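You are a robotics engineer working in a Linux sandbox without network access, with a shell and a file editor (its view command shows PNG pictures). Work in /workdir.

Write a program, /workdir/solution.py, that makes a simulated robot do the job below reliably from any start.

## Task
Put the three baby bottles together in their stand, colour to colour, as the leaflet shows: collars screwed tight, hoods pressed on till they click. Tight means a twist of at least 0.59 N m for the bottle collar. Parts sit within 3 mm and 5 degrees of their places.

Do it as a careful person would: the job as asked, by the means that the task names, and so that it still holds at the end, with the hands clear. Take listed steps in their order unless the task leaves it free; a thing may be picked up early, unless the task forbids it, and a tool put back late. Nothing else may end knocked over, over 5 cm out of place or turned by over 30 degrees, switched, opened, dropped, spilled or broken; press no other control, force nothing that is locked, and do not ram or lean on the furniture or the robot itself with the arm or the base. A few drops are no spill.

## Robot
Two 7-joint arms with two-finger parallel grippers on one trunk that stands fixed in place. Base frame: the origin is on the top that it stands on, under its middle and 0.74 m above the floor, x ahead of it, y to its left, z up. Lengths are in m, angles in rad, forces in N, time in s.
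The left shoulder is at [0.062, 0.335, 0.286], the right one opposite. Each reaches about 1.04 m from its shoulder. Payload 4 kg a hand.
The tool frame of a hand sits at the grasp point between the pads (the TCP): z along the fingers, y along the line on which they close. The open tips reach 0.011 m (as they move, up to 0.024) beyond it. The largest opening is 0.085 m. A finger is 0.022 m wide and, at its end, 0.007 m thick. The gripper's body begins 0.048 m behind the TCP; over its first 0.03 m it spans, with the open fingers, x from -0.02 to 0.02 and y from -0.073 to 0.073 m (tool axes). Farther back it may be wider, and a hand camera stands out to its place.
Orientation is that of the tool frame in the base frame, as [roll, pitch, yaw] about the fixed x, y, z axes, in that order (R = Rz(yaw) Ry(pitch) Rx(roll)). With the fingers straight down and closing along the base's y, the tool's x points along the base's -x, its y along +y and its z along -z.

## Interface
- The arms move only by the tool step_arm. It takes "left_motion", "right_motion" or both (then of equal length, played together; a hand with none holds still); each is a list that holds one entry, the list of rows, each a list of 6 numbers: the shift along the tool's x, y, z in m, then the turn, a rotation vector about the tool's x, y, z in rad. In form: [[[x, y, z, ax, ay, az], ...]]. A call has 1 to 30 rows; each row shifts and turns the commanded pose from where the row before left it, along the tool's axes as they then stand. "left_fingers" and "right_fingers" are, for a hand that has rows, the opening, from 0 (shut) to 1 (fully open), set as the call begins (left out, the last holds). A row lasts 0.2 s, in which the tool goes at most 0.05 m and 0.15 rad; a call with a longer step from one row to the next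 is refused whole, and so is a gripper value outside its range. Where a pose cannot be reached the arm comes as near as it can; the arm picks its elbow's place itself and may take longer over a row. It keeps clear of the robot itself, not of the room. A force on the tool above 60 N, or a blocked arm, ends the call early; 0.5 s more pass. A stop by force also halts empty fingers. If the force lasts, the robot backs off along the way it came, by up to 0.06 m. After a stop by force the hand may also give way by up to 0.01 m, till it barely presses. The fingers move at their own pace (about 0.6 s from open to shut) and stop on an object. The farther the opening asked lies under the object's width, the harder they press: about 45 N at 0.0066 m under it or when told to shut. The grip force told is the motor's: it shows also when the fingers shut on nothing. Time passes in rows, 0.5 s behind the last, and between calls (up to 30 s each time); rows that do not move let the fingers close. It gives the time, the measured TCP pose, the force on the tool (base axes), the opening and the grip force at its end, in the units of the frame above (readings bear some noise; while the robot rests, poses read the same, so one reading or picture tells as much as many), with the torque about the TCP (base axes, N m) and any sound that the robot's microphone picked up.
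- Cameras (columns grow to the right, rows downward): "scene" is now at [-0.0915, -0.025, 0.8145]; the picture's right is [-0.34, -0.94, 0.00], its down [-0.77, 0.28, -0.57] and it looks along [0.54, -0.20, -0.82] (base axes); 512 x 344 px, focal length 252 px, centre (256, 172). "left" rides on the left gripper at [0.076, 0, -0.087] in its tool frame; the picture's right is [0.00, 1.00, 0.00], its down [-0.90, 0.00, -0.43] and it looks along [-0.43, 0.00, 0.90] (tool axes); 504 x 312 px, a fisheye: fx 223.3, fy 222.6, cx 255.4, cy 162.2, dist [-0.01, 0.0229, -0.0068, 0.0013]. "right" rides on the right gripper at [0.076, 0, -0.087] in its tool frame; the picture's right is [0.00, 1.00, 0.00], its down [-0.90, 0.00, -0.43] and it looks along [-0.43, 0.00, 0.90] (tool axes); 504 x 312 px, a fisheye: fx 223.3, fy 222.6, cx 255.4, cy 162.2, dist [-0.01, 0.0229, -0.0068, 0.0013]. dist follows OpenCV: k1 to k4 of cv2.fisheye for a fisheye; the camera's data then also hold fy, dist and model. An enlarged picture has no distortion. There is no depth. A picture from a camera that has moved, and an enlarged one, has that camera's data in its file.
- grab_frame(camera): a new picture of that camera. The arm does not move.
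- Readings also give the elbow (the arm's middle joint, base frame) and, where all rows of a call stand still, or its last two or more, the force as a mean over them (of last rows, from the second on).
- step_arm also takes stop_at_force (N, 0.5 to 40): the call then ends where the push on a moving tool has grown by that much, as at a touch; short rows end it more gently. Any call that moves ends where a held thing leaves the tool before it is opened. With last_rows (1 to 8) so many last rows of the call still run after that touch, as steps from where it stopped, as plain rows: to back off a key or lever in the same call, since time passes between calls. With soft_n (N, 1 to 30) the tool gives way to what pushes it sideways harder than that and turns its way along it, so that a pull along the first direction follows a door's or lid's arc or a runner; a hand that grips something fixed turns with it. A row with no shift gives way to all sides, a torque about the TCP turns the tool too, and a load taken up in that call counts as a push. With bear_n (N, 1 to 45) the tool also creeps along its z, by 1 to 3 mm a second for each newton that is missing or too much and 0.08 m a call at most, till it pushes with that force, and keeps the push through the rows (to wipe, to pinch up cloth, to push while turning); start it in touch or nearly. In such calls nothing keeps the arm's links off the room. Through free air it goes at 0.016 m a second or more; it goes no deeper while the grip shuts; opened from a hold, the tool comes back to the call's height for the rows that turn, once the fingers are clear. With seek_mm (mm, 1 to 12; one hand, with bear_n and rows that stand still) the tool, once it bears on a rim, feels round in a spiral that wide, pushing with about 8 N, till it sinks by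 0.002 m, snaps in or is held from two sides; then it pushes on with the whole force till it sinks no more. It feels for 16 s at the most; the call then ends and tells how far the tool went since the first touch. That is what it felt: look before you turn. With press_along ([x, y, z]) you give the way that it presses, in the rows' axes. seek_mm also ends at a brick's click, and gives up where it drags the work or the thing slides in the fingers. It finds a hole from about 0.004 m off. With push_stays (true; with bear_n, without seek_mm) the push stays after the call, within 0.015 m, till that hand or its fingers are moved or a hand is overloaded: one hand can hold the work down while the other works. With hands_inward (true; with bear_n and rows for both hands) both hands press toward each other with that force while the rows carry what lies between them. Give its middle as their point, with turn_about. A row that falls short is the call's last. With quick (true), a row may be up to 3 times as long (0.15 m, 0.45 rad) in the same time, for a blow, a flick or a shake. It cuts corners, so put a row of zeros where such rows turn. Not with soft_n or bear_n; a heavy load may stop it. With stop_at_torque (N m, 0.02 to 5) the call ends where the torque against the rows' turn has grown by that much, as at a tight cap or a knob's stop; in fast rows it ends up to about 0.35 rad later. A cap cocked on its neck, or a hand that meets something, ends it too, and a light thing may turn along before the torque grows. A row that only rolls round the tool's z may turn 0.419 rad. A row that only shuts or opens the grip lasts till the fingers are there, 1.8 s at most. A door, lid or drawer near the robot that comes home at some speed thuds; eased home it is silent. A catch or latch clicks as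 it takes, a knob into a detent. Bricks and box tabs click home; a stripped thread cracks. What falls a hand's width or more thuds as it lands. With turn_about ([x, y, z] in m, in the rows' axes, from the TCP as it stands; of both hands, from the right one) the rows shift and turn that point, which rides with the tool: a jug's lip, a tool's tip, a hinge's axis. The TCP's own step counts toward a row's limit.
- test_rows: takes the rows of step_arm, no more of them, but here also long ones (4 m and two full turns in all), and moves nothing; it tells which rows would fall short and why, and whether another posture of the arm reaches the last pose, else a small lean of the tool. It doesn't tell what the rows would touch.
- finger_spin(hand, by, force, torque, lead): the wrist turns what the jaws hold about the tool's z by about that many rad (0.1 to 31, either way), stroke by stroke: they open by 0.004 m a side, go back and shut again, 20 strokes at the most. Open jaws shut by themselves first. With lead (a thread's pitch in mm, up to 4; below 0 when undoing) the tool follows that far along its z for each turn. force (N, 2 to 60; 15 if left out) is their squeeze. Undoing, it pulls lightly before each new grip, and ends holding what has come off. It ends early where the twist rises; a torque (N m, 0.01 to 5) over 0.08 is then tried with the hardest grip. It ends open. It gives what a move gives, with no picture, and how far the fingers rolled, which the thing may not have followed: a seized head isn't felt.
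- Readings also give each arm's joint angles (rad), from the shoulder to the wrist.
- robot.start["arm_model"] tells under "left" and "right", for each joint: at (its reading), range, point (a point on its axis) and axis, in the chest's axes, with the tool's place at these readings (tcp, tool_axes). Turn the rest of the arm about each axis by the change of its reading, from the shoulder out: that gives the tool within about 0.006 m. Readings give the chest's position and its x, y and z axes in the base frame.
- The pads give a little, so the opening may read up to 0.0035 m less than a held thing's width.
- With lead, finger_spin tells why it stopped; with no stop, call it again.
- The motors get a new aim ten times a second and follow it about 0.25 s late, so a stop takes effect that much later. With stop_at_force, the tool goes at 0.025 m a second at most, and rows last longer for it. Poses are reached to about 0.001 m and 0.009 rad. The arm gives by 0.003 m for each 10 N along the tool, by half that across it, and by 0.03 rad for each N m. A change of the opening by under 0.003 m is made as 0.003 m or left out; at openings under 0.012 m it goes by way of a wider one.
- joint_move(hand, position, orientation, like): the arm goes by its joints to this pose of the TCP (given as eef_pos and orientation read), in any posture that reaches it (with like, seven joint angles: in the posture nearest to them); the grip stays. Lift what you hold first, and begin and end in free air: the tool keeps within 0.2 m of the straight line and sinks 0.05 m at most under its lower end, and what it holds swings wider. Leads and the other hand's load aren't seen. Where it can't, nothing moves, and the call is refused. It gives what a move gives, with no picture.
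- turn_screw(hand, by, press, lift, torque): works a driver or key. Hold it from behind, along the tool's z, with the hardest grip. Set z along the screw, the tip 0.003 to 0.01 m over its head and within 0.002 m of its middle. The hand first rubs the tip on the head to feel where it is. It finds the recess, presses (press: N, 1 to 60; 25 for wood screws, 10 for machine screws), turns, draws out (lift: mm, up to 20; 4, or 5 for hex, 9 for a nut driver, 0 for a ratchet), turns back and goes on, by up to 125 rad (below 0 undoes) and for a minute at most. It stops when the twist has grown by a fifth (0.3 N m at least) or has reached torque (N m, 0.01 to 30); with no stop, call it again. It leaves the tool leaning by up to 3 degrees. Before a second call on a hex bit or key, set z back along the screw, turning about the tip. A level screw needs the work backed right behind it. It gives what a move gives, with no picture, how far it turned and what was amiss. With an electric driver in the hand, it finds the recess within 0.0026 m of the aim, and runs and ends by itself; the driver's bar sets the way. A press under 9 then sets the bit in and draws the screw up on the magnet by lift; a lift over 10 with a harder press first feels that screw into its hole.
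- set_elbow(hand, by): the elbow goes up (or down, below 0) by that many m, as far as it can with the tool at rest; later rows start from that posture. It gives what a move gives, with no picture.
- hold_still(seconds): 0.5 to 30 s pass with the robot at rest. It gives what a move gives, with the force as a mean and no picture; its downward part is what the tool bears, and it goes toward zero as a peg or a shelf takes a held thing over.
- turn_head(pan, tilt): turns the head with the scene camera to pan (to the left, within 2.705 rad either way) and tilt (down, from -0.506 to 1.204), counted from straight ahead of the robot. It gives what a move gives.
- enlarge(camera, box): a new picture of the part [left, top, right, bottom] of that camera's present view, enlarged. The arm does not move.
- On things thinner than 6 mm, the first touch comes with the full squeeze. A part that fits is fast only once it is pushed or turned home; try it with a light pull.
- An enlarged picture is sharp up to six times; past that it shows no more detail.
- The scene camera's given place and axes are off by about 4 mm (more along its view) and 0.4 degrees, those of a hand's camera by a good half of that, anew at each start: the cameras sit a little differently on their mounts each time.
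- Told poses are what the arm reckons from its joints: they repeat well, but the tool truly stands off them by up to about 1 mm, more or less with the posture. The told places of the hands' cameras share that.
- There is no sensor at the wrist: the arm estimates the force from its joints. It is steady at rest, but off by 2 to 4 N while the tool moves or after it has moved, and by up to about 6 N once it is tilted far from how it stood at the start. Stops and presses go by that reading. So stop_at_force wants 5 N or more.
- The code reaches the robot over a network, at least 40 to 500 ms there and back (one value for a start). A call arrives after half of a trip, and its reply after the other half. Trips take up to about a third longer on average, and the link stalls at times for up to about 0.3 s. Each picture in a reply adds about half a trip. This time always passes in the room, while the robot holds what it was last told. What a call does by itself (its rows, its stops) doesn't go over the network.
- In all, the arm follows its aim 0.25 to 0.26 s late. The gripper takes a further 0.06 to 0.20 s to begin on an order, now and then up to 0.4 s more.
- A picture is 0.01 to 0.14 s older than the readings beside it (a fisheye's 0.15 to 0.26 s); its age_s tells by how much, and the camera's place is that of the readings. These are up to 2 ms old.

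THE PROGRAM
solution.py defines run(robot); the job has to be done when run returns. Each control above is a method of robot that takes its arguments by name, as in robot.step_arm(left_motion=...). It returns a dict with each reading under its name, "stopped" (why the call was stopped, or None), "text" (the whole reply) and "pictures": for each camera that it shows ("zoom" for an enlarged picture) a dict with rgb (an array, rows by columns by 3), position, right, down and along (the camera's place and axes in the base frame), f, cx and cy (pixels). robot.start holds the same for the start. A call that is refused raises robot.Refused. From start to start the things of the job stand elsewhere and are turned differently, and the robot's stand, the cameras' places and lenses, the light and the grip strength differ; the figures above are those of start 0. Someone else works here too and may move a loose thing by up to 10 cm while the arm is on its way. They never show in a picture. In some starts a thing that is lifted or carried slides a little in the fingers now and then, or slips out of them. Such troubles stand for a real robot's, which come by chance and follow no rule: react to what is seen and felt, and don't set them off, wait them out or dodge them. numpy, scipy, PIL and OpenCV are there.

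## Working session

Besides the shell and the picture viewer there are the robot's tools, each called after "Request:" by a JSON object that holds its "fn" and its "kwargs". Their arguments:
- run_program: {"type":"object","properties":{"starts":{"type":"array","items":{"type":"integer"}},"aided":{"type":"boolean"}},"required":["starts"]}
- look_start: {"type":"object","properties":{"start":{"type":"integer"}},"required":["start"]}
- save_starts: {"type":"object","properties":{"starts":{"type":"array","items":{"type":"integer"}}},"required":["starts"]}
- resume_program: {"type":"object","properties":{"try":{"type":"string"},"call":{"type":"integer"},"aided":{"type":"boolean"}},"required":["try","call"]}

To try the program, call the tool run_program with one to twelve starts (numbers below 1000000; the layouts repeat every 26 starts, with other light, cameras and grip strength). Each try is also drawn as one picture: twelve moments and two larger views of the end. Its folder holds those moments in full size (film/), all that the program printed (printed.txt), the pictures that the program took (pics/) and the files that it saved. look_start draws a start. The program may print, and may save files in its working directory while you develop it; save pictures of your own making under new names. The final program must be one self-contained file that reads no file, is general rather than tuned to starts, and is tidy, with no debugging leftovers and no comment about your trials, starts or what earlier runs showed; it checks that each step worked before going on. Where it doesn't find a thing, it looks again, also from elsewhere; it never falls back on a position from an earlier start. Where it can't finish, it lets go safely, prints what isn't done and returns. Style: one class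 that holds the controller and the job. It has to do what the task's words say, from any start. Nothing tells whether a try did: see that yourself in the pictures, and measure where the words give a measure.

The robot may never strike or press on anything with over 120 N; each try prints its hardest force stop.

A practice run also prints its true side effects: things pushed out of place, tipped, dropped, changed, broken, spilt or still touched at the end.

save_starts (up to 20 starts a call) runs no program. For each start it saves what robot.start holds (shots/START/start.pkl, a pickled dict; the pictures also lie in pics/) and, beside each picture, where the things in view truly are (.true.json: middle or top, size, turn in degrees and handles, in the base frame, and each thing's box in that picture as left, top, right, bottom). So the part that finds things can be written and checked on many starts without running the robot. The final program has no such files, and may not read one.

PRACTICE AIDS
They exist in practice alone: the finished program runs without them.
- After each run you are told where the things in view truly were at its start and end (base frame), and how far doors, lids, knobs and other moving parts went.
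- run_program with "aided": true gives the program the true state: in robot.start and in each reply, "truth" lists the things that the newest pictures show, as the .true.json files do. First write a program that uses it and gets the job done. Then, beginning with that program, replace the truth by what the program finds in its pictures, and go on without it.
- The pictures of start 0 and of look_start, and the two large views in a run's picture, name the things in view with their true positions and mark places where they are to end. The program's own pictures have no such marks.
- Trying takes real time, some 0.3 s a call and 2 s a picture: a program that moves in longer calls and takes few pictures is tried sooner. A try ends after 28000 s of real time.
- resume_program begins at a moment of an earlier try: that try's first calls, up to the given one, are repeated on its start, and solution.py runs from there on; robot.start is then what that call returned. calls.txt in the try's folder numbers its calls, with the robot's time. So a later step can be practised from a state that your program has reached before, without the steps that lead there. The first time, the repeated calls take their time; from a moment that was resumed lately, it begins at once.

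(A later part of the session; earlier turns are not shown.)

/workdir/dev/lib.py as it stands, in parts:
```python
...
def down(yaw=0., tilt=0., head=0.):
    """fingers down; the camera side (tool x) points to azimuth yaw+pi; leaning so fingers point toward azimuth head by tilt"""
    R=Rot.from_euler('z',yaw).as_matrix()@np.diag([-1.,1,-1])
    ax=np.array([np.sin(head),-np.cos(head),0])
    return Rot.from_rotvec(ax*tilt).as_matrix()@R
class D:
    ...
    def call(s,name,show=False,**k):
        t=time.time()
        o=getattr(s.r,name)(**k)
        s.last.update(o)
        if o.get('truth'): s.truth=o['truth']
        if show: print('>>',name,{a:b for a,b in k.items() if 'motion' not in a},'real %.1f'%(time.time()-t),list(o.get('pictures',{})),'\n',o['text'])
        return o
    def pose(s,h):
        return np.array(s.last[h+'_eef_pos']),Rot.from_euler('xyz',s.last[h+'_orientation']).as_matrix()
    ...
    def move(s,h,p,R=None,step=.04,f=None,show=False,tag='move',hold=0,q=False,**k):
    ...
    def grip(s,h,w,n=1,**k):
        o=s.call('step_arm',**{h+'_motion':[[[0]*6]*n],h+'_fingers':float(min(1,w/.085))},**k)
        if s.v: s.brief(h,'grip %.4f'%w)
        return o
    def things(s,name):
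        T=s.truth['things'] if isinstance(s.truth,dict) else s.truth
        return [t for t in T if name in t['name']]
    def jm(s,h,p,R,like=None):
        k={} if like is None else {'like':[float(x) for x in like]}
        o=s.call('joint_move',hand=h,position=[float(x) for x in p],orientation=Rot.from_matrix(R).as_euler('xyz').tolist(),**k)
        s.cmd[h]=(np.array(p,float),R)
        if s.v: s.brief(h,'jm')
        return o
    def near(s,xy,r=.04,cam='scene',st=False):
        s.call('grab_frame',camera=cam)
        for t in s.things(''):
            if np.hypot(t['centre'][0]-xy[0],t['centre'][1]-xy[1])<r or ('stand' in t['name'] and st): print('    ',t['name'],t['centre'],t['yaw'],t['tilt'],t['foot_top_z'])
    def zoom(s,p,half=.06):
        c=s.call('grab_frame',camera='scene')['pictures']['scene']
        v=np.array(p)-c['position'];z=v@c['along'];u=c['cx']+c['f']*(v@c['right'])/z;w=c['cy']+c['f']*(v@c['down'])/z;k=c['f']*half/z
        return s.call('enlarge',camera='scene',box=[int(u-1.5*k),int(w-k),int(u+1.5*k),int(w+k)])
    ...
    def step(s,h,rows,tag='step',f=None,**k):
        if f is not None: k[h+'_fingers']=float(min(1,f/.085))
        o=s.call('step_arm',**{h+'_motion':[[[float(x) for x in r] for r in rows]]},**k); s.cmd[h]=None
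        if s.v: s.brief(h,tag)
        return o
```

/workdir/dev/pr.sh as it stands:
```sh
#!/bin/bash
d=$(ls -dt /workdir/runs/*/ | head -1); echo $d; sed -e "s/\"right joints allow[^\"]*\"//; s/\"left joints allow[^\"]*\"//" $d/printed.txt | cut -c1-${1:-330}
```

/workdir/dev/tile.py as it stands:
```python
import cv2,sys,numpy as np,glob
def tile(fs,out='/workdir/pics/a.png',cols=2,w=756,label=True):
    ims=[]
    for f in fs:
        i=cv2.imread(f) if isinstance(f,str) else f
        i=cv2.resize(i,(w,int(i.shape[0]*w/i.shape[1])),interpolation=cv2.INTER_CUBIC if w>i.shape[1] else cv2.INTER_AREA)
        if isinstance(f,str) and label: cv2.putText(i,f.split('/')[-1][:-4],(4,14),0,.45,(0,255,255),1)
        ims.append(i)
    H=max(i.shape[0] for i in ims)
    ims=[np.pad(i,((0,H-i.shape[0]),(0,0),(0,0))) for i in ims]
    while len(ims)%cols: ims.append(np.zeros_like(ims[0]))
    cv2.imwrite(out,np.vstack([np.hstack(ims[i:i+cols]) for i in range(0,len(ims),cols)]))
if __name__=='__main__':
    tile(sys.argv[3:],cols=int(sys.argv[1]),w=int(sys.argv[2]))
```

View /workdir/pics/a.png

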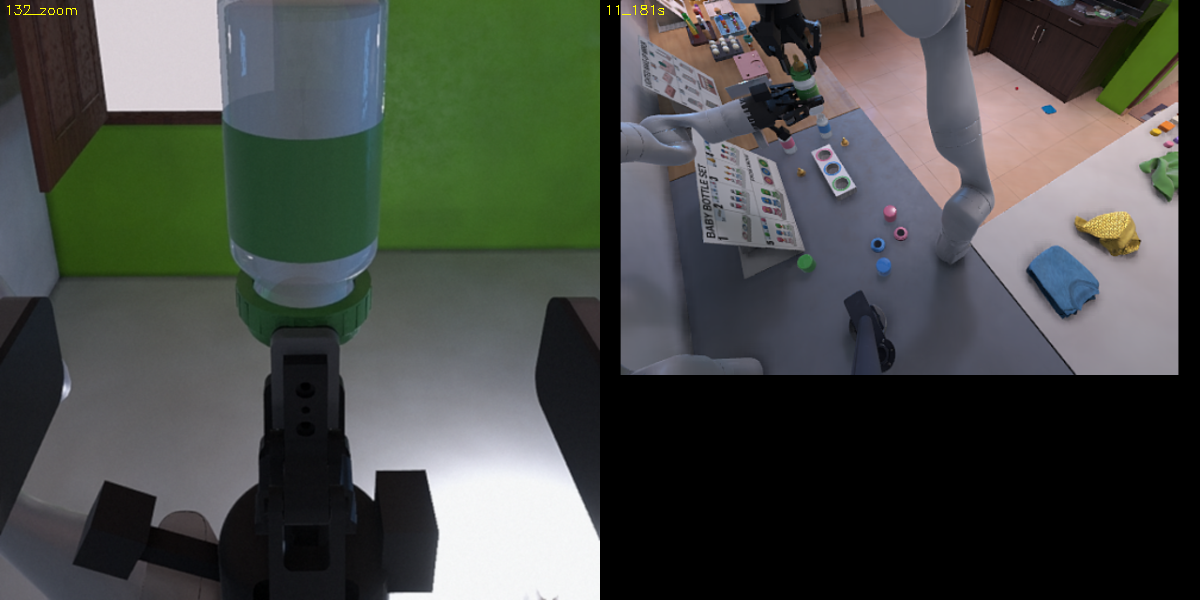

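```bash
cd /workdir; cat >> dev/lib.py <<'E'
    def rep(s,h,H,tag=''):
        s.call('grab_frame',camera=h); L=s.last
        T={t['name'].split()[-1]:t for t in s.things('') if np.hypot(t['centre'][0]-H[0],t['centre'][1]-H[1])<.04 or 'stand' in t['name']}
        p,R=s.pose(h)
        try: x='bottle %s %d tilt %d collar %s tilt %d rel %d stand %s %d %d'%(T['bottle']['centre'],T['bottle']['yaw'],T['bottle']['tilt'],T['collar']['centre'],T['collar']['tilt'],(T['collar']['yaw']-T['bottle']['yaw']+180)%360-180,T['stand']['centre'],T['stand']['yaw'],T['stand']['tilt'])
        except KeyError: x=str(list(T))
        print(tag,p,'lean %.1f'%np.degrees(np.arccos(-R[2,2])),'F',L[h+'_wrist_force'],'T',L[h+'_ft_torque'],'Tax %.2f'%(-R[:,2]@L[h+'_ft_torque']),L[h+'_finger_force'],x,[l[:90] for l in L['text'].split('\n') if 'sound' in l or 'stop' in l or 'reach' in l] or '')
E
cat > solution.py <<'E'
import sys; sys.path.insert(0,'/workdir/dev')
from lib import *
def run(robot):
    d=D(robot); h='right'
    d.call('hold_still',seconds=.5)
    H=[.463,-.131]; P=30
    d.v=False
    d.step(h,[[0,0,0,0,0,-.4]]*9,f=.06)
    d.move(h,H+[.122],down(0.4),f=.06,hold=3,q=1)
    d.grip(h,0); d.step(h,[[0]*6]*3,bear_n=P); d.rep(h,H)
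    for a in [3,3,1,1,1,1,1,1]:
        p,R=d.pose(h)
        w=R.T@np.array([0,np.radians(a),0])
        d.step(h,[[0,0,0,*(w/3)]]*3,bear_n=P,turn_about=[0,0,.105]); d.rep(h,H,'lean')
        o=d.step(h,[[0,0,0,0,0,.03]]*5,bear_n=P,stop_at_torque=1.2); d.rep(h,H,'turn')
        if o['stopped']: break
    d.zoom(H+[.08])
    d.grip(h,.06); d.rep(h,H)
E
```

```text
(no output)
```

Request:
{"fn": "resume_program", "kwargs": {"try": "009_start8", "call": 96, "aided": true}}

```text
start 8: the program ran to its end; ended at 163 s after 42 calls; force stops 0; side effects: fb collar green is still touched; picture: runs/012_start8/film.png
truly, at the start (base frame, m): bottle stand middle [0.544, -0.131, 0.017], turned -180.0 degrees; baby bottle middle [0.754, -0.026, 0.055], turned 44.0 degrees; bottle teat middle [0.28, -0.138, 0.021], turned -137.0 degrees; baby bottle middle [0.757, -0.188, 0.055], turned 26.0 degrees; bottle teat middle [0.664, -0.234, 0.021], turned -78.0 degrees; baby bottle middle [0.473, -0.244, 0.055], turned -42.0 degrees; bottle teat middle [0.608, -0.02, 0.021], turned 81.0 degrees; bottle collar middle [0.186, -0.22, 0.009], turned -47.0 degrees; bottle hood middle [0.264, -0.225, 0.022], turned 168.0 degrees; bottle collar middle [0.192, -0.135, 0.009], turned -129.0 degrees; bottle hood middle [0.115, -0.115, 0.022], turned 9.0 degrees; bottle collar middle [0.499, -0.031, 0.009], turned 115.0 degrees; bottle hood middle [0.251, 0.086, 0.022], turned -86.0 degrees; bottle leaflet middle [0.517, 0.161, 0.133], turned -4.0 degrees
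truly, at the end (base frame, m): bottle stand middle [0.545, -0.131, 0.017], turned -180.0 degrees; baby bottle middle [0.754, -0.026, 0.055], turned 44.0 degrees; bottle teat middle [0.466, -0.13, 0.13], turned 173.0 degrees; baby bottle middle [0.757, -0.188, 0.055], turned 26.0 degrees; bottle teat middle [0.664, -0.234, 0.021], turned -78.0 degrees; baby bottle middle [0.464, -0.131, 0.061], turned -94.0 degrees; bottle teat middle [0.608, -0.02, 0.021], turned 81.0 degrees; bottle collar middle [0.186, -0.22, 0.009], turned -47.0 degrees; bottle hood middle [0.264, -0.225, 0.022], turned 168.0 degrees; bottle collar middle [0.192, -0.135, 0.009], turned -129.0 degrees; bottle hood middle [0.115, -0.115, 0.022], turned 9.0 degrees; bottle collar middle [0.465, -0.13, 0.112], turned 153.0 degrees; bottle hood middle [0.251, 0.086, 0.022], turned -86.0 degrees; bottle leaflet middle [0.517, 0.161, 0.133], turned -4.0 degrees
r [0.471, -0.13, 0.113] tilt 5 rel -110 stand [0.545, -0.131, 0.017] -180 0 
lean [ 0.4747 -0.1308  0.1234] lean 8.1 F [-12.3, -7.3, 31.2] T [0.02, 0.24, 0.39] Tax 0.39 47.5 bottle [0.467, -0.131, 0.062] -71 tilt 6 collar [0.472, -0.13, 0.113] tilt 6 rel -110 stand [0.545, -0.131, 0.017] -180 0 
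turn [ 0.4743 -0.1297  0.1233] lean 8.1 F [-12.3, -5.3, 31.9] T [-0.04, 0.11, 0.84] Tax 0.83 47.5 bottle [0.466, -0.13, 0.062] -77 tilt 6 collar [0.472, -0.129, 0.113] tilt 6 rel -111 stand [0.545, -0.131, 0.017] -180 0 
lean [ 0.4754 -0.1299  0.1233] lean 9.2 F [-14.8, -6.8, 33.5] T [0.06, 0.37, 0.21] Tax 0.22 47.9 bottle [0.467, -0.13, 0.063] -78 tilt 6 collar [0.472, -0.129, 0.113] tilt 6 rel -111 stand [0.545, -0.131, 0.017] -180 0 
turn [ 0.476  -0.129   0.1233] lean 9.5 F [-11.3, -5.1, 33.1] T [0.01, 0.46, 0.71] Tax 0.71 48.2 bottle [0.467, -0.13, 0.063] -85 tilt 7 collar [0.473, -0.128, 0.113] tilt 7 rel -112 stand [0.545, -0.131, 0.017] -180 0 
lean [ 0.4768 -0.1293  0.1233] lean 10.2 F [-13.8, -4.3, 33.0] T [0.01, 0.24, 0.27] Tax 0.27 47.6 bottle [0.468, -0.13, 0.063] -86 tilt 7 collar [0.474, -0.128, 0.113] tilt 7 rel -112 stand [0.545, -0.131, 0.017] -180 0 
turn [ 0.4778 -0.1306  0.1225] lean 10.7 F [-9.5, -5.5, 29.7] T [0.03, 0.62, 0.94] Tax 0.94 47.3 bottle [0.468, -0.13, 0.063] -91 tilt 7 collar [0.474, -0.129, 0.113] tilt 7 rel -112 stand [0.545, -0.131, 0.017] -180 0 
lean [ 0.4785 -0.1307  0.1227] lean 11.2 F [-12.5, -6.9, 32.7] T [0.09, 0.52, 0.48] Tax 0.49 48.0 bottle [0.468, -0.13, 0.063] -91 tilt 8 collar [0.474, -0.129, 0.113] tilt 8 rel -113 stand [0.545, -0.131, 0.017] -180 0 
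turn [ 0.4786 -0.1313  0.1211] lean 11.8 F [-12.8, -7.9, 29.8] T [0.23, 0.75, 0.87] Tax 0.90 47.5 bottle [0.467, -0.13, 0.063] -93 tilt 7 collar [0.473, -0.128, 0.113] tilt 7 rel -113 stand [0.545, -0.131, 0.017] -180 0 
lean [ 0.4789 -0.1313  0.1209] lean 12.3 F [-14.7, -10.0, 33.4] T [0.35, 0.82, 0.5] Tax 0.57 46.9 bottle [0.467, -0.13, 0.063] -94 tilt 7 collar [0.473, -0.128, 0.113] tilt 7 rel -113 stand [0.545, -0.131, 0.017] -180 0 
turn [ 0.4794 -0.1322  0.119 ] lean 13.1 F [-13.5, -12.7, 33.7] T [0.36, 1.01, 0.69] Tax 0.76 47.9 bottle [0.467, -0.129, 0.063] -95 tilt 7 collar [0.473, -0.127, 0.113] tilt 7 rel -113 stand [0.545, -0.131, 0.017] -180 0 
 [ 0.478  -0.1329  0.12  ] lean 12.4 F [1.9, -3.1, -0.1] T [0.53, 0.41, -0.02] Tax 0.09 0.7 bottle [0.464, -0.131, 0.061] -94 tilt 2 collar [0.465, -0.13, 0.112] tilt 2 rel -113 stand [0.545, -0.131, 0.017] -180 0
```

```bash
cd /workdir; dev/pr.sh | head -12
```

```text
/workdir/runs/012_start8/
 [ 0.4636 -0.1307  0.122 ] lean 0.4 F [-2.2, -4.3, 28.5] T [0.05, 0.55, 0.09] Tax 0.09 48.3 bottle [0.463, -0.13, 0.06] -51 tilt 0 collar [0.463, -0.13, 0.111] tilt 0 rel -104 stand [0.545, -0.131, 0.017] -180 0 
lean [ 0.4671 -0.1304  0.1227] lean 2.5 F [-6.6, -6.0, 31.0] T [-0.24, 0.3, 0.08] Tax 0.07 47.5 bottle [0.464, -0.13, 0.061] -51 tilt 2 collar [0.466, -0.13, 0.112] tilt 2 rel -104 stand [0.545, -0.131, 0.017] -180 0 
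turn [ 0.4676 -0.1304  0.1227] lean 2.8 F [-3.9, -7.4, 29.1] T [0.21, 0.31, 0.63] Tax 0.64 47.9 bottle [0.464, -0.13, 0.061] -56 tilt 2 collar [0.466, -0.13, 0.112] tilt 2 rel -107 stand [0.545, -0.131, 0.017] -180 0 
lean [ 0.4714 -0.1306  0.1229] lean 6.1 F [-10.7, -6.4, 33.2] T [-0.17, 0.48, 0.2] Tax 0.19 47.9 bottle [0.466, -0.13, 0.062] -57 tilt 4 collar [0.469, -0.13, 0.113] tilt 4 rel -107 stand [0.545, -0.131, 0.017] -180 0 
turn [ 0.4715 -0.1307  0.1229] lean 6.1 F [-7.5, -5.7, 31.0] T [-0.24, 0.54, 0.58] Tax 0.56 47.4 bottle [0.465, -0.13, 0.062] -63 tilt 4 collar [0.469, -0.13, 0.113] tilt 4 rel -108 stand [0.545, -0.131, 0.017] -180 0 
lean [ 0.4737 -0.1311  0.1232] lean 7.3 F [-9.0, -6.2, 32.0] T [-0.31, 0.49, 0.34] Tax 0.30 47.8 bottle [0.466, -0.131, 0.062] -63 tilt 5 collar [0.471, -0.13, 0.113] tilt 5 rel -109 stand [0.545, -0.131, 0.017] -180 0 
turn [ 0.4737 -0.1307  0.1232] lean 7.4 F [-9.7, -4.7, 31.8] T [-0.27, 0.16, 0.85] Tax 0.81 47.7 bottle [0.466, -0.13, 0.062] -70 tilt 5 collar [0.471, -0.13, 0.113] tilt 5 rel -110 stand [0.545, -0.131, 0.017] -180 0 
lean [ 0.4747 -0.1308  0.1234] lean 8.1 F [-12.3, -7.3, 31.2] T [0.02, 0.24, 0.39] Tax 0.39 47.5 bottle [0.467, -0.131, 0.062] -71 tilt 6 collar [0.472, -0.13, 0.113] tilt 6 rel -110 stand [0.545, -0.131, 0.017] -180 0 
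turn [ 0.4743 -0.1297  0.1233] lean 8.1 F [-12.3, -5.3, 31.9] T [-0.04, 0.11, 0.84] Tax 0.83 47.5 bottle [0.466, -0.13, 0.062] -77 tilt 6 collar [0.472, -0.129, 0.113] tilt 6 rel -111 stand [0.545, -0.131, 0.017] -180 0 
lean [ 0.4754 -0.1299  0.1233] lean 9.2 F [-14.8, -6.8, 33.5] T [0.06, 0.37, 0.21] Tax 0.22 47.9 bottle [0.467, -0.13, 0.063] -78 tilt 6 collar [0.472, -0.129, 0.113] tilt 6 rel -111 stand [0.545, -0.131, 0.017] -180 0 
turn [ 0.476  -0.129   0.1233] lean 9.5 F [-11.3, -5.1, 33.1] T [0.01, 0.46, 0.71] Tax 0.71 48.2 bottle [0.467, -0.13, 0.063] -85 tilt 7 collar [0.473, -0.128, 0.113] tilt 7 rel -112 stand [0.545, -0.131, 0.017] -180 0 
```

```bash
cd /workdir; cat > solution.py <<'E'
import sys; sys.path.insert(0,'/workdir/dev')
from lib import *
def run(robot):
    d=D(robot); h='right'
    d.call('hold_still',seconds=.5)
    H=[.463,-.131]; P=18
    d.v=False
    d.step(h,[[0,0,0,0,0,-.4]]*9,f=.06)
    d.move(h,H+[.121],down(-1.2),f=.06,hold=3,q=1)
    d.grip(h,0); d.step(h,[[0]*6]*3,bear_n=P); d.rep(h,H)
    p,R=d.pose(h)
    w=R.T@np.array([0,np.radians(7),0])
    d.step(h,[[0,0,0,*(w/5)]]*5,bear_n=P,turn_about=[0,0,.1]); d.rep(h,H,'lean')
    for a in range(7):
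        p,R=d.pose(h)
        d.step(h,[[*(R.T@[.0015,0,0]),0,0,0]],bear_n=P); d.rep(h,H,'push')
        o=d.step(h,[[0,0,0,0,0,.03]]*5,bear_n=P); d.rep(h,H,'turn')
        if o['stopped']: break
    d.zoom(H+[.08])
    d.grip(h,.06); d.rep(h,H)
E
sed -i 's/stand %s %d %d/stand %s %d %d/' dev/lib.py
```

```text
(no output)
```

Request:
{"fn": "resume_program", "kwargs": {"try": "009_start8", "call": 96, "aided": true}}

```text
start 8: the program ran to its end; ended at 157 s after 40 calls; force stops 0; side effects: fb collar green is still touched; picture: runs/013_start8/film.png
truly, at the start (base frame, m): bottle stand middle [0.544, -0.131, 0.017], turned -180.0 degrees; baby bottle middle [0.754, -0.026, 0.055], turned 44.0 degrees; bottle teat middle [0.28, -0.138, 0.021], turned -137.0 degrees; baby bottle middle [0.757, -0.188, 0.055], turned 26.0 degrees; bottle teat middle [0.664, -0.234, 0.021], turned -78.0 degrees; baby bottle middle [0.473, -0.244, 0.055], turned -42.0 degrees; bottle teat middle [0.608, -0.02, 0.021], turned 81.0 degrees; bottle collar middle [0.186, -0.22, 0.009], turned -47.0 degrees; bottle hood middle [0.264, -0.225, 0.022], turned 168.0 degrees; bottle collar middle [0.192, -0.135, 0.009], turned -129.0 degrees; bottle hood middle [0.115, -0.115, 0.022], turned 9.0 degrees; bottle collar middle [0.499, -0.031, 0.009], turned 115.0 degrees; bottle hood middle [0.251, 0.086, 0.022], turned -86.0 degrees; bottle leaflet middle [0.517, 0.161, 0.133], turned -4.0 degrees
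truly, at the end (base frame, m): bottle stand middle [0.551, -0.131, 0.017], turned 177.0 degrees; baby bottle middle [0.754, -0.026, 0.055], turned 44.0 degrees; bottle teat middle [0.47, -0.128, 0.13], turned 166.0 degrees; baby bottle middle [0.757, -0.188, 0.055], turned 26.0 degrees; bottle teat middle [0.664, -0.234, 0.021], turned -78.0 degrees; baby bottle middle [0.469, -0.127, 0.061], turned -101.0 degrees; bottle teat middle [0.608, -0.02, 0.021], turned 81.0 degrees; bottle collar middle [0.186, -0.22, 0.009], turned -47.0 degrees; bottle hood middle [0.264, -0.225, 0.022], turned 168.0 degrees; bottle collar middle [0.192, -0.135, 0.009], turned -129.0 degrees; bottle hood middle [0.115, -0.115, 0.022], turned 9.0 degrees; bottle collar middle [0.469, -0.128, 0.112], turned 145.0 degrees; bottle hood middle [0.251, 0.086, 0.022], turned -86.0 degrees; bottle leaflet middle [0.517, 0.161, 0.133], turned -4.0 degrees
2 tilt 7 collar [0.474, -0.128, 0.113] tilt 7 rel -109 stand [0.545, -0.131, 0.017] -180 0 
push [ 0.4753 -0.129   0.1229] lean 7.6 F [-11.1, -3.1, 19.8] T [0.09, 0.65, 0.37] Tax 0.38 47.0 bottle [0.468, -0.13, 0.063] -62 tilt 7 collar [0.474, -0.128, 0.113] tilt 7 rel -110 stand [0.545, -0.131, 0.017] -180 0 
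turn [ 0.4752 -0.1294  0.1226] lean 7.1 F [-11.6, -2.8, 20.9] T [0.19, 0.31, 1.01] Tax 1.03 47.1 bottle [0.468, -0.13, 0.063] -68 tilt 7 collar [0.474, -0.129, 0.113] tilt 7 rel -111 stand [0.545, -0.131, 0.017] -180 0 
push [ 0.4762 -0.1297  0.1226] lean 7.2 F [-12.1, -2.3, 19.8] T [0.14, 0.45, 0.66] Tax 0.67 47.4 bottle [0.468, -0.13, 0.063] -68 tilt 7 collar [0.475, -0.129, 0.113] tilt 7 rel -112 stand [0.546, -0.131, 0.017] -180 0 
turn [ 0.4773 -0.1282  0.1225] lean 6.7 F [-11.2, -3.3, 17.4] T [0.14, -0.09, 0.88] Tax 0.89 47.4 bottle [0.47, -0.129, 0.063] -75 tilt 7 collar [0.476, -0.127, 0.113] tilt 7 rel -113 stand [0.548, -0.131, 0.017] 179 0 
push [ 0.4776 -0.1286  0.1225] lean 6.8 F [-14.7, -3.9, 19.8] T [0.25, -0.06, 0.4] Tax 0.43 48.1 bottle [0.47, -0.129, 0.063] -76 tilt 7 collar [0.476, -0.128, 0.113] tilt 7 rel -113 stand [0.548, -0.131, 0.017] 179 0 
turn [ 0.4788 -0.1275  0.1228] lean 7.1 F [-10.9, 0.6, 21.2] T [-0.1, 0.01, 0.71] Tax 0.69 47.4 bottle [0.471, -0.128, 0.063] -84 tilt 7 collar [0.477, -0.127, 0.113] tilt 7 rel -113 stand [0.549, -0.131, 0.017] 179 0 
push [ 0.4793 -0.1278  0.1224] lean 7.5 F [-14.7, 0.2, 21.6] T [-0.16, 0.15, 0.21] Tax 0.19 47.1 bottle [0.472, -0.128, 0.063] -85 tilt 7 collar [0.478, -0.127, 0.113] tilt 7 rel -113 stand [0.549, -0.131, 0.017] 179 0 
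turn [ 0.4799 -0.1279  0.1228] lean 7.5 F [-11.5, -2.2, 21.2] T [0.3, 0.42, 0.76] Tax 0.79 47.4 bottle [0.472, -0.128, 0.063] -92 tilt 8 collar [0.479, -0.127, 0.113] tilt 8 rel -113 stand [0.549, -0.131, 0.017] 179 0 
push [ 0.4802 -0.1282  0.1228] lean 7.7 F [-13.7, -2.6, 21.1] T [0.32, 0.43, 0.44] Tax 0.48 47.9 bottle [0.472, -0.128, 0.063] -92 tilt 8 collar [0.479, -0.128, 0.113] tilt 8 rel -114 stand [0.549, -0.131, 0.017] 179 0 
turn [ 0.4815 -0.1277  0.1224] lean 6.9 F [-11.0, 0.2, 17.9] T [0.27, 0.18, 0.87] Tax 0.90 47.2 bottle [0.474, -0.128, 0.063] -99 tilt 7 collar [0.48, -0.127, 0.113] tilt 7 rel -114 stand [0.551, -0.131, 0.017] 178 0 
 [ 0.4797 -0.1279  0.1231] lean 6.1 F [0.2, 0.0, -0.3] T [0.12, 0.16, 0.15] Tax 0.16 0.8 bottle [0.469, -0.127, 0.061] -101 tilt 0 collar [0.469, -0.128, 0.112] tilt 0 rel -114 stand [0.551, -0.131, 0.017] 177 0
```

```bash
cd /workdir; dev/pr.sh | head -9
```

```text
/workdir/runs/013_start8/
 [ 0.4631 -0.1306  0.1214] lean 0.6 F [-2.5, -4.7, 19.0] T [0.17, 0.35, 0.09] Tax 0.09 47.3 bottle [0.463, -0.13, 0.061] -51 tilt 0 collar [0.463, -0.13, 0.111] tilt 0 rel -104 stand [0.545, -0.131, 0.017] -180 0 
lean [ 0.4729 -0.1305  0.1228] lean 6.3 F [-8.4, -4.7, 18.3] T [0.3, 0.04, 0.23] Tax 0.26 47.0 bottle [0.467, -0.131, 0.062] -51 tilt 6 collar [0.472, -0.13, 0.113] tilt 6 rel -104 stand [0.545, -0.131, 0.017] -180 0 
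push [ 0.4733 -0.1303  0.1228] lean 6.5 F [-9.9, -5.5, 19.4] T [0.17, 0.15, 0.17] Tax 0.19 47.4 bottle [0.467, -0.131, 0.062] -51 tilt 6 collar [0.472, -0.13, 0.113] tilt 6 rel -104 stand [0.545, -0.131, 0.017] -180 0 
turn [ 0.4736 -0.1296  0.1226] lean 6.8 F [-8.6, -3.3, 17.8] T [0.12, 0.28, 0.59] Tax 0.60 47.4 bottle [0.467, -0.13, 0.063] -54 tilt 6 collar [0.472, -0.129, 0.113] tilt 6 rel -109 stand [0.545, -0.131, 0.017] -180 0 
push [ 0.4741 -0.1296  0.1226] lean 7.1 F [-12.9, -3.5, 19.6] T [0.08, 0.31, 0.08] Tax 0.09 47.1 bottle [0.467, -0.13, 0.063] -55 tilt 7 collar [0.473, -0.129, 0.113] tilt 7 rel -109 stand [0.545, -0.131, 0.017] -180 0 
turn [ 0.4749 -0.1286  0.1229] lean 7.4 F [-9.7, -4.3, 21.8] T [0.18, 0.55, 0.65] Tax 0.67 47.0 bottle [0.467, -0.13, 0.063] -62 tilt 7 collar [0.474, -0.128, 0.113] tilt 7 rel -109 stand [0.545, -0.131, 0.017] -180 0 
push [ 0.4753 -0.129   0.1229] lean 7.6 F [-11.1, -3.1, 19.8] T [0.09, 0.65, 0.37] Tax 0.38 47.0 bottle [0.468, -0.13, 0.063] -62 tilt 7 collar [0.474, -0.128, 0.113] tilt 7 rel -110 stand [0.545, -0.131, 0.017] -180 0 
turn [ 0.4752 -0.1294  0.1226] lean 7.1 F [-11.6, -2.8, 20.9] T [0.19, 0.31, 1.01] Tax 1.03 47.1 bottle [0.468, -0.13, 0.063] -68 tilt 7 collar [0.474, -0.129, 0.113] tilt 7 rel -111 stand [0.545, -0.131, 0.017] -180 0 
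```

```bash
cd /workdir; tail -4 runs/009_start8/calls.txt; cat > solution.py <<'E'
import sys; sys.path.insert(0,'/workdir/dev')
from lib import *
def run(robot):
    d=D(robot); h='right'
    d.call('hold_still',seconds=.5)
    H=[.463,-.131]; C=[.251,.086]
    d.v=False
    d.step(h,[[0,0,-.04,0,0,-.4]]*3+[[0,0,0,0,0,-.4]]*3,f=.065)
    R=down(0)
    d.move(h,H+[.25],R);d.move(h,[.3,-.1,.25],R);d.move(h,C+[.25],R); d.move(h,C+[.1],R,hold=3); d.call('enlarge',camera=h,box=[200,110,310,230])
    d.v=True
    d.move(h,C+[.04],R,hold=3); d.grip(h,0.042); d.grip(h,0); d.move(h,C+[.22],R,q=1); d.call('enlarge',camera=h,box=[190,150,320,290]); d.near(C,cam=h)
    d.move(h,[.3,-.1,.22],R,q=1); d.move(h,H+[.22],R,q=1);d.move(h,H+[.20],R,hold=3); d.near(H,cam=h);d.call('enlarge',camera=h,box=[190,150,320,290])
    d.move(h,H+[.145],R,step=.005,stop_at_force=6); d.near(H,cam=h)
    for i in range(9):
        d.step(h,[[0,0,.0015,0,0,0]]); 
        if d.last['right_wrist_force'][2]>48: break
    d.near(H,cam=h)
    d.grip(h,.07); d.move(h,H+[.25],R); d.near(H,cam=h);  d.zoom(H+[.1])
    d.v=False
    # gripper portraits
    d.move(h,[.5,-.2,.5],down(0),f=.085)
    RL=np.array([[0,0,1.],[-1,0,0],[0,-1,0]]).T
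    RL=RL@Rot.from_euler('y',.45).as_matrix()
    d.jm('left',[.5,.12,.52],RL)
    d.call('grab_frame',camera='left')
    for yaw,f in [(0,.085),(0,.05),(-1.5708,.085),(-1.5708,.05),(-1.5708,.022)]:
        d.move(h,[.5,-.2,.5],down(yaw),f=f,hold=4); d.call('enlarge',camera='left',box=[150,60,360,270])
E
```

```text
121 161.9 s grab_frame
122 163.4 s step_arm
123 163.5 s grab_frame
124 163.7 s enlarge
```

Request:
{"fn": "resume_program", "kwargs": {"try": "009_start8", "call": 109, "aided": true}}

```text
start 8: the program crashed; ended at 144 s after 2 calls; force stops 0; side effects: none; picture: runs/014_start8/film.png
truly, at the start (base frame, m): bottle stand middle [0.544, -0.131, 0.017], turned -180.0 degrees; baby bottle middle [0.754, -0.026, 0.055], turned 44.0 degrees; bottle teat middle [0.28, -0.138, 0.021], turned -137.0 degrees; baby bottle middle [0.757, -0.188, 0.055], turned 26.0 degrees; bottle teat middle [0.664, -0.234, 0.021], turned -78.0 degrees; baby bottle middle [0.473, -0.244, 0.055], turned -42.0 degrees; bottle teat middle [0.608, -0.02, 0.021], turned 81.0 degrees; bottle collar middle [0.186, -0.22, 0.009], turned -47.0 degrees; bottle hood middle [0.264, -0.225, 0.022], turned 168.0 degrees; bottle collar middle [0.192, -0.135, 0.009], turned -129.0 degrees; bottle hood middle [0.115, -0.115, 0.022], turned 9.0 degrees; bottle collar middle [0.499, -0.031, 0.009], turned 115.0 degrees; bottle hood middle [0.251, 0.086, 0.022], turned -86.0 degrees; bottle leaflet middle [0.517, 0.161, 0.133], turned -4.0 degrees
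truly, at the end (base frame, m): bottle stand middle [0.545, -0.131, 0.017], turned -180.0 degrees; baby bottle middle [0.754, -0.026, 0.055], turned 44.0 degrees; bottle teat middle [0.462, -0.131, 0.129], turned 44.0 degrees; baby bottle middle [0.757, -0.188, 0.055], turned 26.0 degrees; bottle teat middle [0.664, -0.234, 0.021], turned -78.0 degrees; baby bottle middle [0.462, -0.131, 0.061], turned 137.0 degrees; bottle teat middle [0.608, -0.02, 0.021], turned 81.0 degrees; bottle collar middle [0.186, -0.22, 0.009], turned -47.0 degrees; bottle hood middle [0.264, -0.225, 0.022], turned 168.0 degrees; bottle collar middle [0.192, -0.135, 0.009], turned -129.0 degrees; bottle hood middle [0.115, -0.115, 0.022], turned 9.0 degrees; bottle collar middle [0.462, -0.131, 0.111], turned 28.0 degrees; bottle hood middle [0.251, 0.086, 0.022], turned -86.0 degrees; bottle leaflet middle [0.517, 0.161, 0.133], turned -4.0 degrees
Traceback (most recent call last):
  File "solution.py", line 8, in run
    d.step(h,[[0,0,-.04,0,0,-.4]]*3+[[0,0,0,0,0,-.4]]*3,f=.065)
    ~~~~~~^^^^^^^^^^^^^^^^^^^^^^^^^^^^^^^^^^^^^^^^^^^^^^^^^^^^^
  File "/workdir/dev/lib.py", line 68, in step
    o=s.call('step_arm',**{h+'_motion':[[[float(x) for x in r] for r in rows]]},**k); s.cmd[h]=None
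  File "/workdir/dev/lib.py", line 14, in call
    o=getattr(s.r,name)(**k)
Refused: row 1 steps farther than a row can; nothing moved
```

```bash
cd /workdir; dev/pr.sh 230| head -23; d=$(ls -dt runs/*/ | head -1); python3 dev/tile.py 3 450 $d/pics/*zoom.png
```

```text
/workdir/runs/014_start8/
Traceback (most recent call last):
  File "solution.py", line 8, in run
    d.step(h,[[0,0,-.04,0,0,-.4]]*3+[[0,0,0,0,0,-.4]]*3,f=.065)
    ~~~~~~^^^^^^^^^^^^^^^^^^^^^^^^^^^^^^^^^^^^^^^^^^^^^^^^^^^^^
  File "/workdir/dev/lib.py", line 68, in step
    o=s.call('step_arm',**{h+'_motion':[[[float(x) for x in r] for r in rows]]},**k); s.cmd[h]=None
  File "/workdir/dev/lib.py", line 14, in call
    o=getattr(s.r,name)(**k)
Refused: row 1 steps farther than a row can; nothing moved[ WARN:0@0.007] global loadsave.cpp:275 findDecoder imread_('runs/014_start8//pics/*zoom.png'): can't open/read file: check file path/integrity
Traceback (most recent call last):
  File "/workdir/dev/tile.py", line 14, in <module>
    tile(sys.argv[3:],cols=int(sys.argv[1]),w=int(sys.argv[2]))
    ~~~~^^^^^^^^^^^^^^^^^^^^^^^^^^^^^^^^^^^^^^^^^^^^^^^^^^^^^^^
  File "/workdir/dev/tile.py", line 6, in tile
    i=cv2.resize(i,(w,int(i.shape[0]*w/i.shape[1])),interpolation=cv2.INTER_CUBIC if w>i.shape[1] else cv2.INTER_AREA)
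                          ^^^^^^^
AttributeError: 'NoneType' object has no attribute 'shape'
```

View /workdir/pics/a.png

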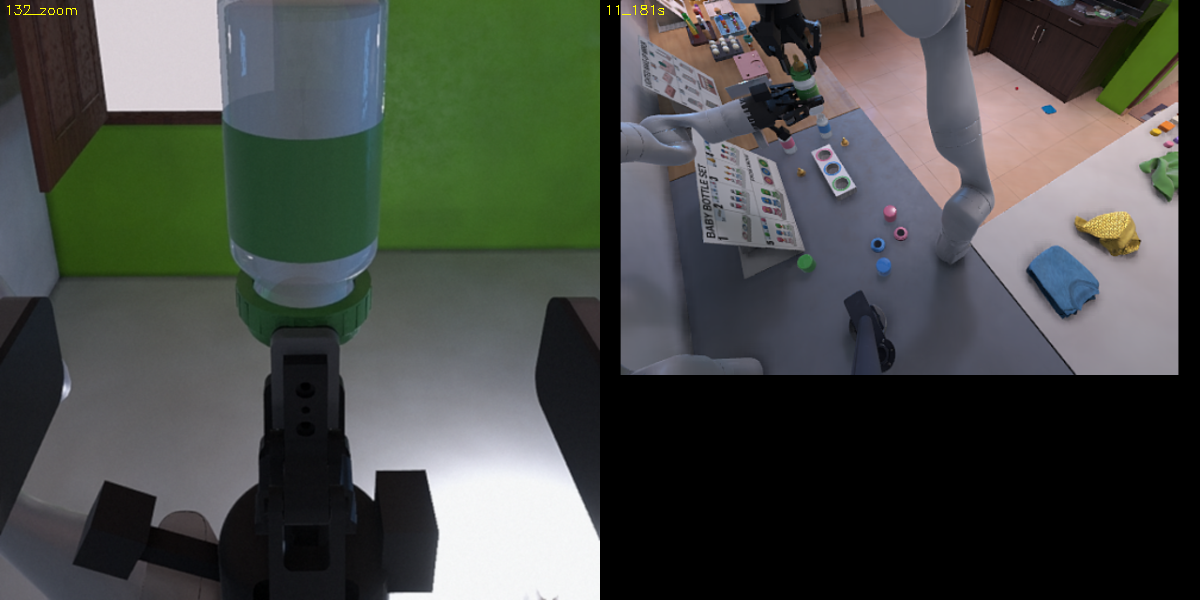

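```bash
cd /workdir; sed -i 's/\[\[0,0,-.04,0,0,-.4\]\]\*3+\[\[0,0,0,0,0,-.4\]\]\*3/[[0,0,-.04,0,0,0]]*3+[[0,0,0,0,0,-.4]]*6/' solution.py
```

```text
(no output)
```

Request:
{"fn": "resume_program", "kwargs": {"try": "009_start8", "call": 109, "aided": true}}

```text
start 8: the program crashed; ended at 183 s after 37 calls; force stops 0; side effects: none; picture: runs/015_start8/film.png
truly, at the start (base frame, m): bottle stand middle [0.544, -0.131, 0.017], turned -180.0 degrees; baby bottle middle [0.754, -0.026, 0.055], turned 44.0 degrees; bottle teat middle [0.28, -0.138, 0.021], turned -137.0 degrees; baby bottle middle [0.757, -0.188, 0.055], turned 26.0 degrees; bottle teat middle [0.664, -0.234, 0.021], turned -78.0 degrees; baby bottle middle [0.473, -0.244, 0.055], turned -42.0 degrees; bottle teat middle [0.608, -0.02, 0.021], turned 81.0 degrees; bottle collar middle [0.186, -0.22, 0.009], turned -47.0 degrees; bottle hood middle [0.264, -0.225, 0.022], turned 168.0 degrees; bottle collar middle [0.192, -0.135, 0.009], turned -129.0 degrees; bottle hood middle [0.115, -0.115, 0.022], turned 9.0 degrees; bottle collar middle [0.499, -0.031, 0.009], turned 115.0 degrees; bottle hood middle [0.251, 0.086, 0.022], turned -86.0 degrees; bottle leaflet middle [0.517, 0.161, 0.133], turned -4.0 degrees
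truly, at the end (base frame, m): bottle stand middle [0.545, -0.131, 0.017], turned -180.0 degrees; baby bottle middle [0.754, -0.026, 0.055], turned 44.0 degrees; bottle teat middle [0.463, -0.131, 0.129], turned 45.0 degrees; baby bottle middle [0.757, -0.188, 0.055], turned 26.0 degrees; bottle teat middle [0.664, -0.234, 0.021], turned -78.0 degrees; baby bottle middle [0.463, -0.131, 0.061], turned 138.0 degrees; bottle teat middle [0.608, -0.02, 0.021], turned 81.0 degrees; bottle collar middle [0.186, -0.22, 0.009], turned -47.0 degrees; bottle hood middle [0.264, -0.225, 0.022], turned 168.0 degrees; bottle collar middle [0.192, -0.135, 0.009], turned -129.0 degrees; bottle hood middle [0.115, -0.115, 0.022], turned 9.0 degrees; bottle collar middle [0.463, -0.131, 0.111], turned 29.0 degrees; bottle hood middle [0.463, -0.131, 0.137], turned -87.0 degrees; bottle leaflet middle [0.517, 0.161, 0.133], turned -4.0 degrees
72] o [-3.133, -0.003, 3.14] F [0.2, -0.4, 8.4] T [-0.11, 0.44, 0.19] w 0.0468 gf 47.9 
step right t 172.1 p [0.4629, -0.131, 0.1536] o [-3.136, 0.003, 3.14] F [-0.6, -0.7, 3.7] T [0.13, -0.22, 0.16] w 0.0468 gf 48.0 
step right t 172.9 p [0.4631, -0.1308, 0.1535] o [-3.135, 0.003, 3.14] F [-1.0, -1.6, 6.8] T [0.15, -0.19, 0.16] w 0.0468 gf 47.3 
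step right t 173.7 p [0.463, -0.1312, 0.1534] o [-3.136, 0.005, 3.14] F [-0.5, -1.3, 8.5] T [0.23, -0.17, 0.16] w 0.0468 gf 47.7 
step right t 174.5 p [0.4634, -0.1308, 0.1534] o [-3.134, 0.005, 3.14] F [-2.1, -3.7, 13.9] T [0.34, -0.21, 0.11] w 0.0468 gf 47.9 
step right t 175.3 p [0.4635, -0.1309, 0.1535] o [-3.134, 0.005, 3.14] F [-2.8, -4.9, 15.9] T [0.44, -0.21, 0.13] w 0.0468 gf 48.2 
step right t 176.1 p [0.4632, -0.1311, 0.1533] o [-3.136, 0.007, 3.14] F [-2.8, -4.4, 19.4] T [0.46, -0.21, 0.13] w 0.0468 gf 48.1 
     bottle teat [0.463, -0.131, 0.129] 45.0 0 [0.109, 0.15]
     baby bottle [0.463, -0.131, 0.06] 137.0 0 [0.006, 0.115]
     bottle collar [0.463, -0.131, 0.111] 29.0 0 [0.103, 0.12]
     bottle hood [0.464, -0.13, 0.137] -88.0 1 [0.115, 0.159]
grip 0.0700 right t 178.2 p [0.463, -0.1313, 0.1537] o [-3.136, 0.007, 3.14] F [0.4, -1.2, 1.6] T [0.24, 0.04, 0.13] w 0.0706 gf 0.1 
move [ 0.463 -0.131  0.25 ] right t 179.4 p [0.4634, -0.1308, 0.2416] o [3.142, -0.009, 3.14] F [1.2, 2.9, -2.6] T [-0.38, 0.21, 0.14] w 0.0706 gf 0.0 
     bottle teat [0.463, -0.131, 0.129] 45.0 0 [0.109, 0.15]
     baby bottle [0.463, -0.131, 0.061] 138.0 0 [0.006, 0.115]
     bottle collar [0.463, -0.131, 0.111] 29.0 0 [0.103, 0.12]
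     bottle hood [0.463, -0.131, 0.137] -87.0 0 [0.115, 0.159]
Traceback (most recent call last):
  File "solution.py", line 25, in run
    d.jm('left',[.5,.12,.52],RL)
    ~~~~^^^^^^^^^^^^^^^^^^^^^^^^
  File "/workdir/dev/lib.py", line 51, in jm
    o=s.call('joint_move',hand=h,position=[float(x) for x in p],orientation=Rot.from_matrix(R).as_euler('xyz').tolist(),**k)
  File "/workdir/dev/lib.py", line 14, in call
    o=getattr(s.r,name)(**k)
Refused: it found no way there; nothing moved
```

```bash
cd /workdir; dev/pr.sh 230| head -21; d=$(ls -dt runs/*/ | head -1); python3 dev/tile.py 3 450 $d/pics/*zoom.png
```

```text
/workdir/runs/015_start8/
move [0.251 0.086 0.04 ] right t 155.8 p [0.2509, 0.0856, 0.0383] o [-3.138, 0.002, 3.14] F [0.3, 0.2, 0.3] T [-0.02, 0.03, 0.07] w 0.0652 gf 0.1 
grip 0.0420 right t 157.3 p [0.2509, 0.0856, 0.0386] o [-3.138, 0.002, 3.14] F [0.4, 0.3, 0.6] T [0.0, 0.05, 0.07] w 0.0446 gf 12.0 
grip 0.0000 right t 158.8 p [0.2509, 0.0856, 0.039] o [-3.136, 0.002, -3.142] F [1.0, -0.2, 2.9] T [0.01, 0.21, 0.06] w 0.0421 gf 45.1 
     bottle hood [0.251, 0.087, 0.201] -87.0 0 [0.179, 0.223]
move [ 0.463 -0.131  0.2  ] right t 165.7 p [0.4633, -0.131, 0.1993] o [-3.137, 0.0, 3.14] F [2.0, -0.7, -1.3] T [0.18, 0.35, 0.14] w 0.0421 gf 46.0 
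     bottle teat [0.462, -0.131, 0.129] 44.0 0 [0.109, 0.15]
     baby bottle [0.462, -0.131, 0.061] 137.0 0 [0.006, 0.115]
     bottle collar [0.462, -0.131, 0.111] 28.0 0 [0.103, 0.12]
     bottle hood [0.464, -0.13, 0.182] -87.0 0 [0.16, 0.204]
move [ 0.463 -0.131  0.145] right t 168.7 p [0.463, -0.1314, 0.1581] o [-3.137, 0.0, 3.14] F [1.2, 0.0, 0.2] T [0.1, 0.25, 0.21] w 0.0468 gf 48.3 ["stopped in row 11 (right hand): the force on the tool changed by as much as was as
     bottle teat [0.462, -0.131, 0.129] 44.0 0 [0.109, 0.15]
     baby bottle [0.462, -0.131, 0.061] 137.0 0 [0.006, 0.115]
     bottle collar [0.462, -0.131, 0.111] 28.0 0 [0.103, 0.12]
     bottle hood [0.464, -0.13, 0.142] -88.0 1 [0.119, 0.164]
step right t 169.7 p [0.463, -0.1313, 0.1579] o [-3.135, -0.002, 3.14] F [0.8, 0.1, 2.2] T [0.03, 0.31, 0.2] w 0.0468 gf 47.9 
step right t 170.5 p [0.4628, -0.1313, 0.1577] o [-3.135, -0.003, 3.14] F [0.7, 0.0, 4.7] T [-0.04, 0.38, 0.19] w 0.0468 gf 48.1 
step right t 171.3 p [0.4631, -0.1313, 0.1572] o [-3.133, -0.003, 3.14] F [0.2, -0.4, 8.4] T [-0.11, 0.44, 0.19] w 0.0468 gf 47.9 
step right t 172.1 p [0.4629, -0.131, 0.1536] o [-3.136, 0.003, 3.14] F [-0.6, -0.7, 3.7] T [0.13, -0.22, 0.16] w 0.0468 gf 48.0 
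step right t 172.9 p [0.4631, -0.1308, 0.1535] o [-3.135, 0.003, 3.14] F [-1.0, -1.6, 6.8] T [0.15, -0.19, 0.16] w 0.0468 gf 47.3 
step right t 173.7 p [0.463, -0.1312, 0.1534] o [-3.136, 0.005, 3.14] F [-0.5, -1.3, 8.5] T [0.23, -0.17, 0.16] w 0.0468 gf 47.7 
```

```bash
cd /workdir; grep -n ' 168.7 ' runs/015_start8/calls.txt; cat > solution.py <<'E'
import sys; sys.path.insert(0,'/workdir/dev')
from lib import *
def run(robot):
    d=D(robot); h='right'
    d.call('hold_still',seconds=.5)
    H=[.463,-.131]
    d.v=False
    for i in range(14):
        o=d.step(h,[[0,0,.002,0,0,0]]); print(o[h+'_eef_pos'],o[h+'_wrist_force'],[k for k in o if not k.startswith(('left','right','chest','head','truth','pict','t','stopped'))],o['text'].split('\n')[18:])
        if d.last['right_wrist_force'][2]>47: break
    d.near(H,cam=h)
    d.grip(h,.07); d.move(h,H+[.25],down(0)); d.near(H,cam=h);  d.zoom(H+[.1])
    d.move(h,[.5,-.2,.5],down(0),f=.085)
    RL=np.array([[0,0,-1.],[1,0,0],[0,-1,0]]).T
    d.jm('left',[.5,.05,.58],RL)
    d.move('left',[.5,.05,.66],RL@Rot.from_euler('y',.3).as_matrix())
    d.call('grab_frame',camera='left')
    for yaw,f in [(0,.085),(-1.5708,.085),(-1.5708,.05),(-1.5708,.022)]:
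        d.move(h,[.5,-.2,.5],down(yaw),f=f,hold=4); d.call('enlarge',camera='left',box=[140,20,370,250]); print(d.pose(h))
E
```

```text
128:128 168.7 s step_arm
```

Request:
{"fn": "resume_program", "kwargs": {"try": "015_start8", "call": 128, "aided": true}}

```text
start 8: the program ran to its end; ended at 210 s after 33 calls; force stops 0; side effects: none; picture: runs/016_start8/film.png
truly, at the start (base frame, m): bottle stand middle [0.544, -0.131, 0.017], turned -180.0 degrees; baby bottle middle [0.754, -0.026, 0.055], turned 44.0 degrees; bottle teat middle [0.28, -0.138, 0.021], turned -137.0 degrees; baby bottle middle [0.757, -0.188, 0.055], turned 26.0 degrees; bottle teat middle [0.664, -0.234, 0.021], turned -78.0 degrees; baby bottle middle [0.473, -0.244, 0.055], turned -42.0 degrees; bottle teat middle [0.608, -0.02, 0.021], turned 81.0 degrees; bottle collar middle [0.186, -0.22, 0.009], turned -47.0 degrees; bottle hood middle [0.264, -0.225, 0.022], turned 168.0 degrees; bottle collar middle [0.192, -0.135, 0.009], turned -129.0 degrees; bottle hood middle [0.115, -0.115, 0.022], turned 9.0 degrees; bottle collar middle [0.499, -0.031, 0.009], turned 115.0 degrees; bottle hood middle [0.251, 0.086, 0.022], turned -86.0 degrees; bottle leaflet middle [0.517, 0.161, 0.133], turned -4.0 degrees
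truly, at the end (base frame, m): bottle stand middle [0.545, -0.131, 0.017], turned -180.0 degrees; baby bottle middle [0.754, -0.026, 0.055], turned 44.0 degrees; baby bottle middle [0.757, -0.188, 0.055], turned 26.0 degrees; bottle teat middle [0.664, -0.234, 0.021], turned -78.0 degrees; baby bottle middle [0.463, -0.131, 0.061], turned 136.0 degrees; bottle teat middle [0.608, -0.02, 0.021], turned 81.0 degrees; bottle collar middle [0.186, -0.22, 0.009], turned -47.0 degrees; bottle hood middle [0.264, -0.225, 0.022], turned 168.0 degrees; bottle collar middle [0.192, -0.135, 0.009], turned -129.0 degrees; bottle hood middle [0.115, -0.115, 0.022], turned 9.0 degrees; bottle collar middle [0.463, -0.131, 0.111], turned 28.0 degrees; bottle hood middle [0.463, -0.131, 0.136], turned -90.0 degrees
] [-2.8, -4.3, 26.4] [] ['chest position: [-0.0001, 0.0, 0.286]', 'chest axes: [[1.0, 0.0, 0.0004], [0.0, 1.0, -0.0001], [-0.0004, 0.0001, 1.0]]', 'head pan, tilt: [-0.552, 0.991]']
[0.4633, -0.1314, 0.1523] [-2.1, -4.1, 30.0] [] ['chest position: [-0.0001, 0.0, 0.286]', 'chest axes: [[1.0, 0.0, 0.0004], [0.0, 1.0, -0.0001], [-0.0004, 0.0001, 1.0]]', 'head pan, tilt: [-0.552, 0.991]']
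[0.4633, -0.1312, 0.1523] [-3.9, -5.3, 34.7] [] ['chest position: [-0.0001, 0.0, 0.286]', 'chest axes: [[1.0, 0.0, 0.0005], [0.0, 1.0, -0.0001], [-0.0005, 0.0001, 1.0]]', 'head pan, tilt: [-0.552, 0.991]']
[0.4632, -0.1311, 0.1494] [-2.7, -2.6, 31.8] [] ['chest position: [-0.0001, 0.0, 0.286]', 'chest axes: [[1.0, 0.0, 0.0004], [0.0, 1.0, -0.0001], [-0.0004, 0.0001, 1.0]]', 'head pan, tilt: [-0.552, 0.991]']
[0.4633, -0.1308, 0.1493] [-4.0, -4.2, 36.5] [] ['chest position: [-0.0001, 0.0, 0.286]', 'chest axes: [[1.0, 0.0, 0.0005], [0.0, 1.0, -0.0001], [-0.0005, 0.0001, 1.0]]', 'head pan, tilt: [-0.552, 0.991]']
[0.4633, -0.131, 0.1492] [-4.0, -3.6, 39.8] [] ['chest position: [-0.0001, 0.0, 0.286]', 'chest axes: [[1.0, 0.0, 0.0006], [0.0, 1.0, -0.0002], [-0.0006, 0.0002, 1.0]]', 'head pan, tilt: [-0.552, 0.991]']
     bottle teat [0.463, -0.13, 0.129] 44.0 0 [0.109, 0.15]
     baby bottle [0.463, -0.131, 0.06] 136.0 0 [0.006, 0.115]
     bottle collar [0.463, -0.13, 0.111] 28.0 0 [0.103, 0.12]
     bottle hood [0.463, -0.13, 0.136] -90.0 0 [0.114, 0.158]
     bottle teat [0.463, -0.131, 0.129] 44.0 0 [0.109, 0.15]
     baby bottle [0.463, -0.131, 0.061] 136.0 0 [0.006, 0.115]
     bottle collar [0.463, -0.131, 0.111] 28.0 0 [0.103, 0.12]
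     bottle hood [0.463, -0.131, 0.136] -90.0 0 [0.114, 0.158]
(array([ 0.5034, -0.2013,  0.4799]), array([[-0.9999,  0.0006, -0.012 ],
       [ 0.0006,  1.    ,  0.0036],
       [ 0.012 ,  0.0036, -0.9999]]))
(array([ 0.5033, -0.2013,  0.4802]), array([[-0.0002,  0.9999, -0.0106],
       [ 1.    ,  0.0003,  0.005 ],
       [ 0.005 , -0.0106, -0.9999]]))
(array([ 0.5033, -0.2014,  0.4802]), array([[-0.0002,  0.9999, -0.0106],
       [ 1.    ,  0.0003,  0.005 ],
       [ 0.005 , -0.0106, -0.9999]]))
(array([ 0.5033, -0.2014,  0.4802]), array([[-0.0002,  0.9999, -0.0106],
       [ 1.    ,  0.0003,  0.005 ],
       [ 0.005 , -0.0106, -0.9999]]))
```

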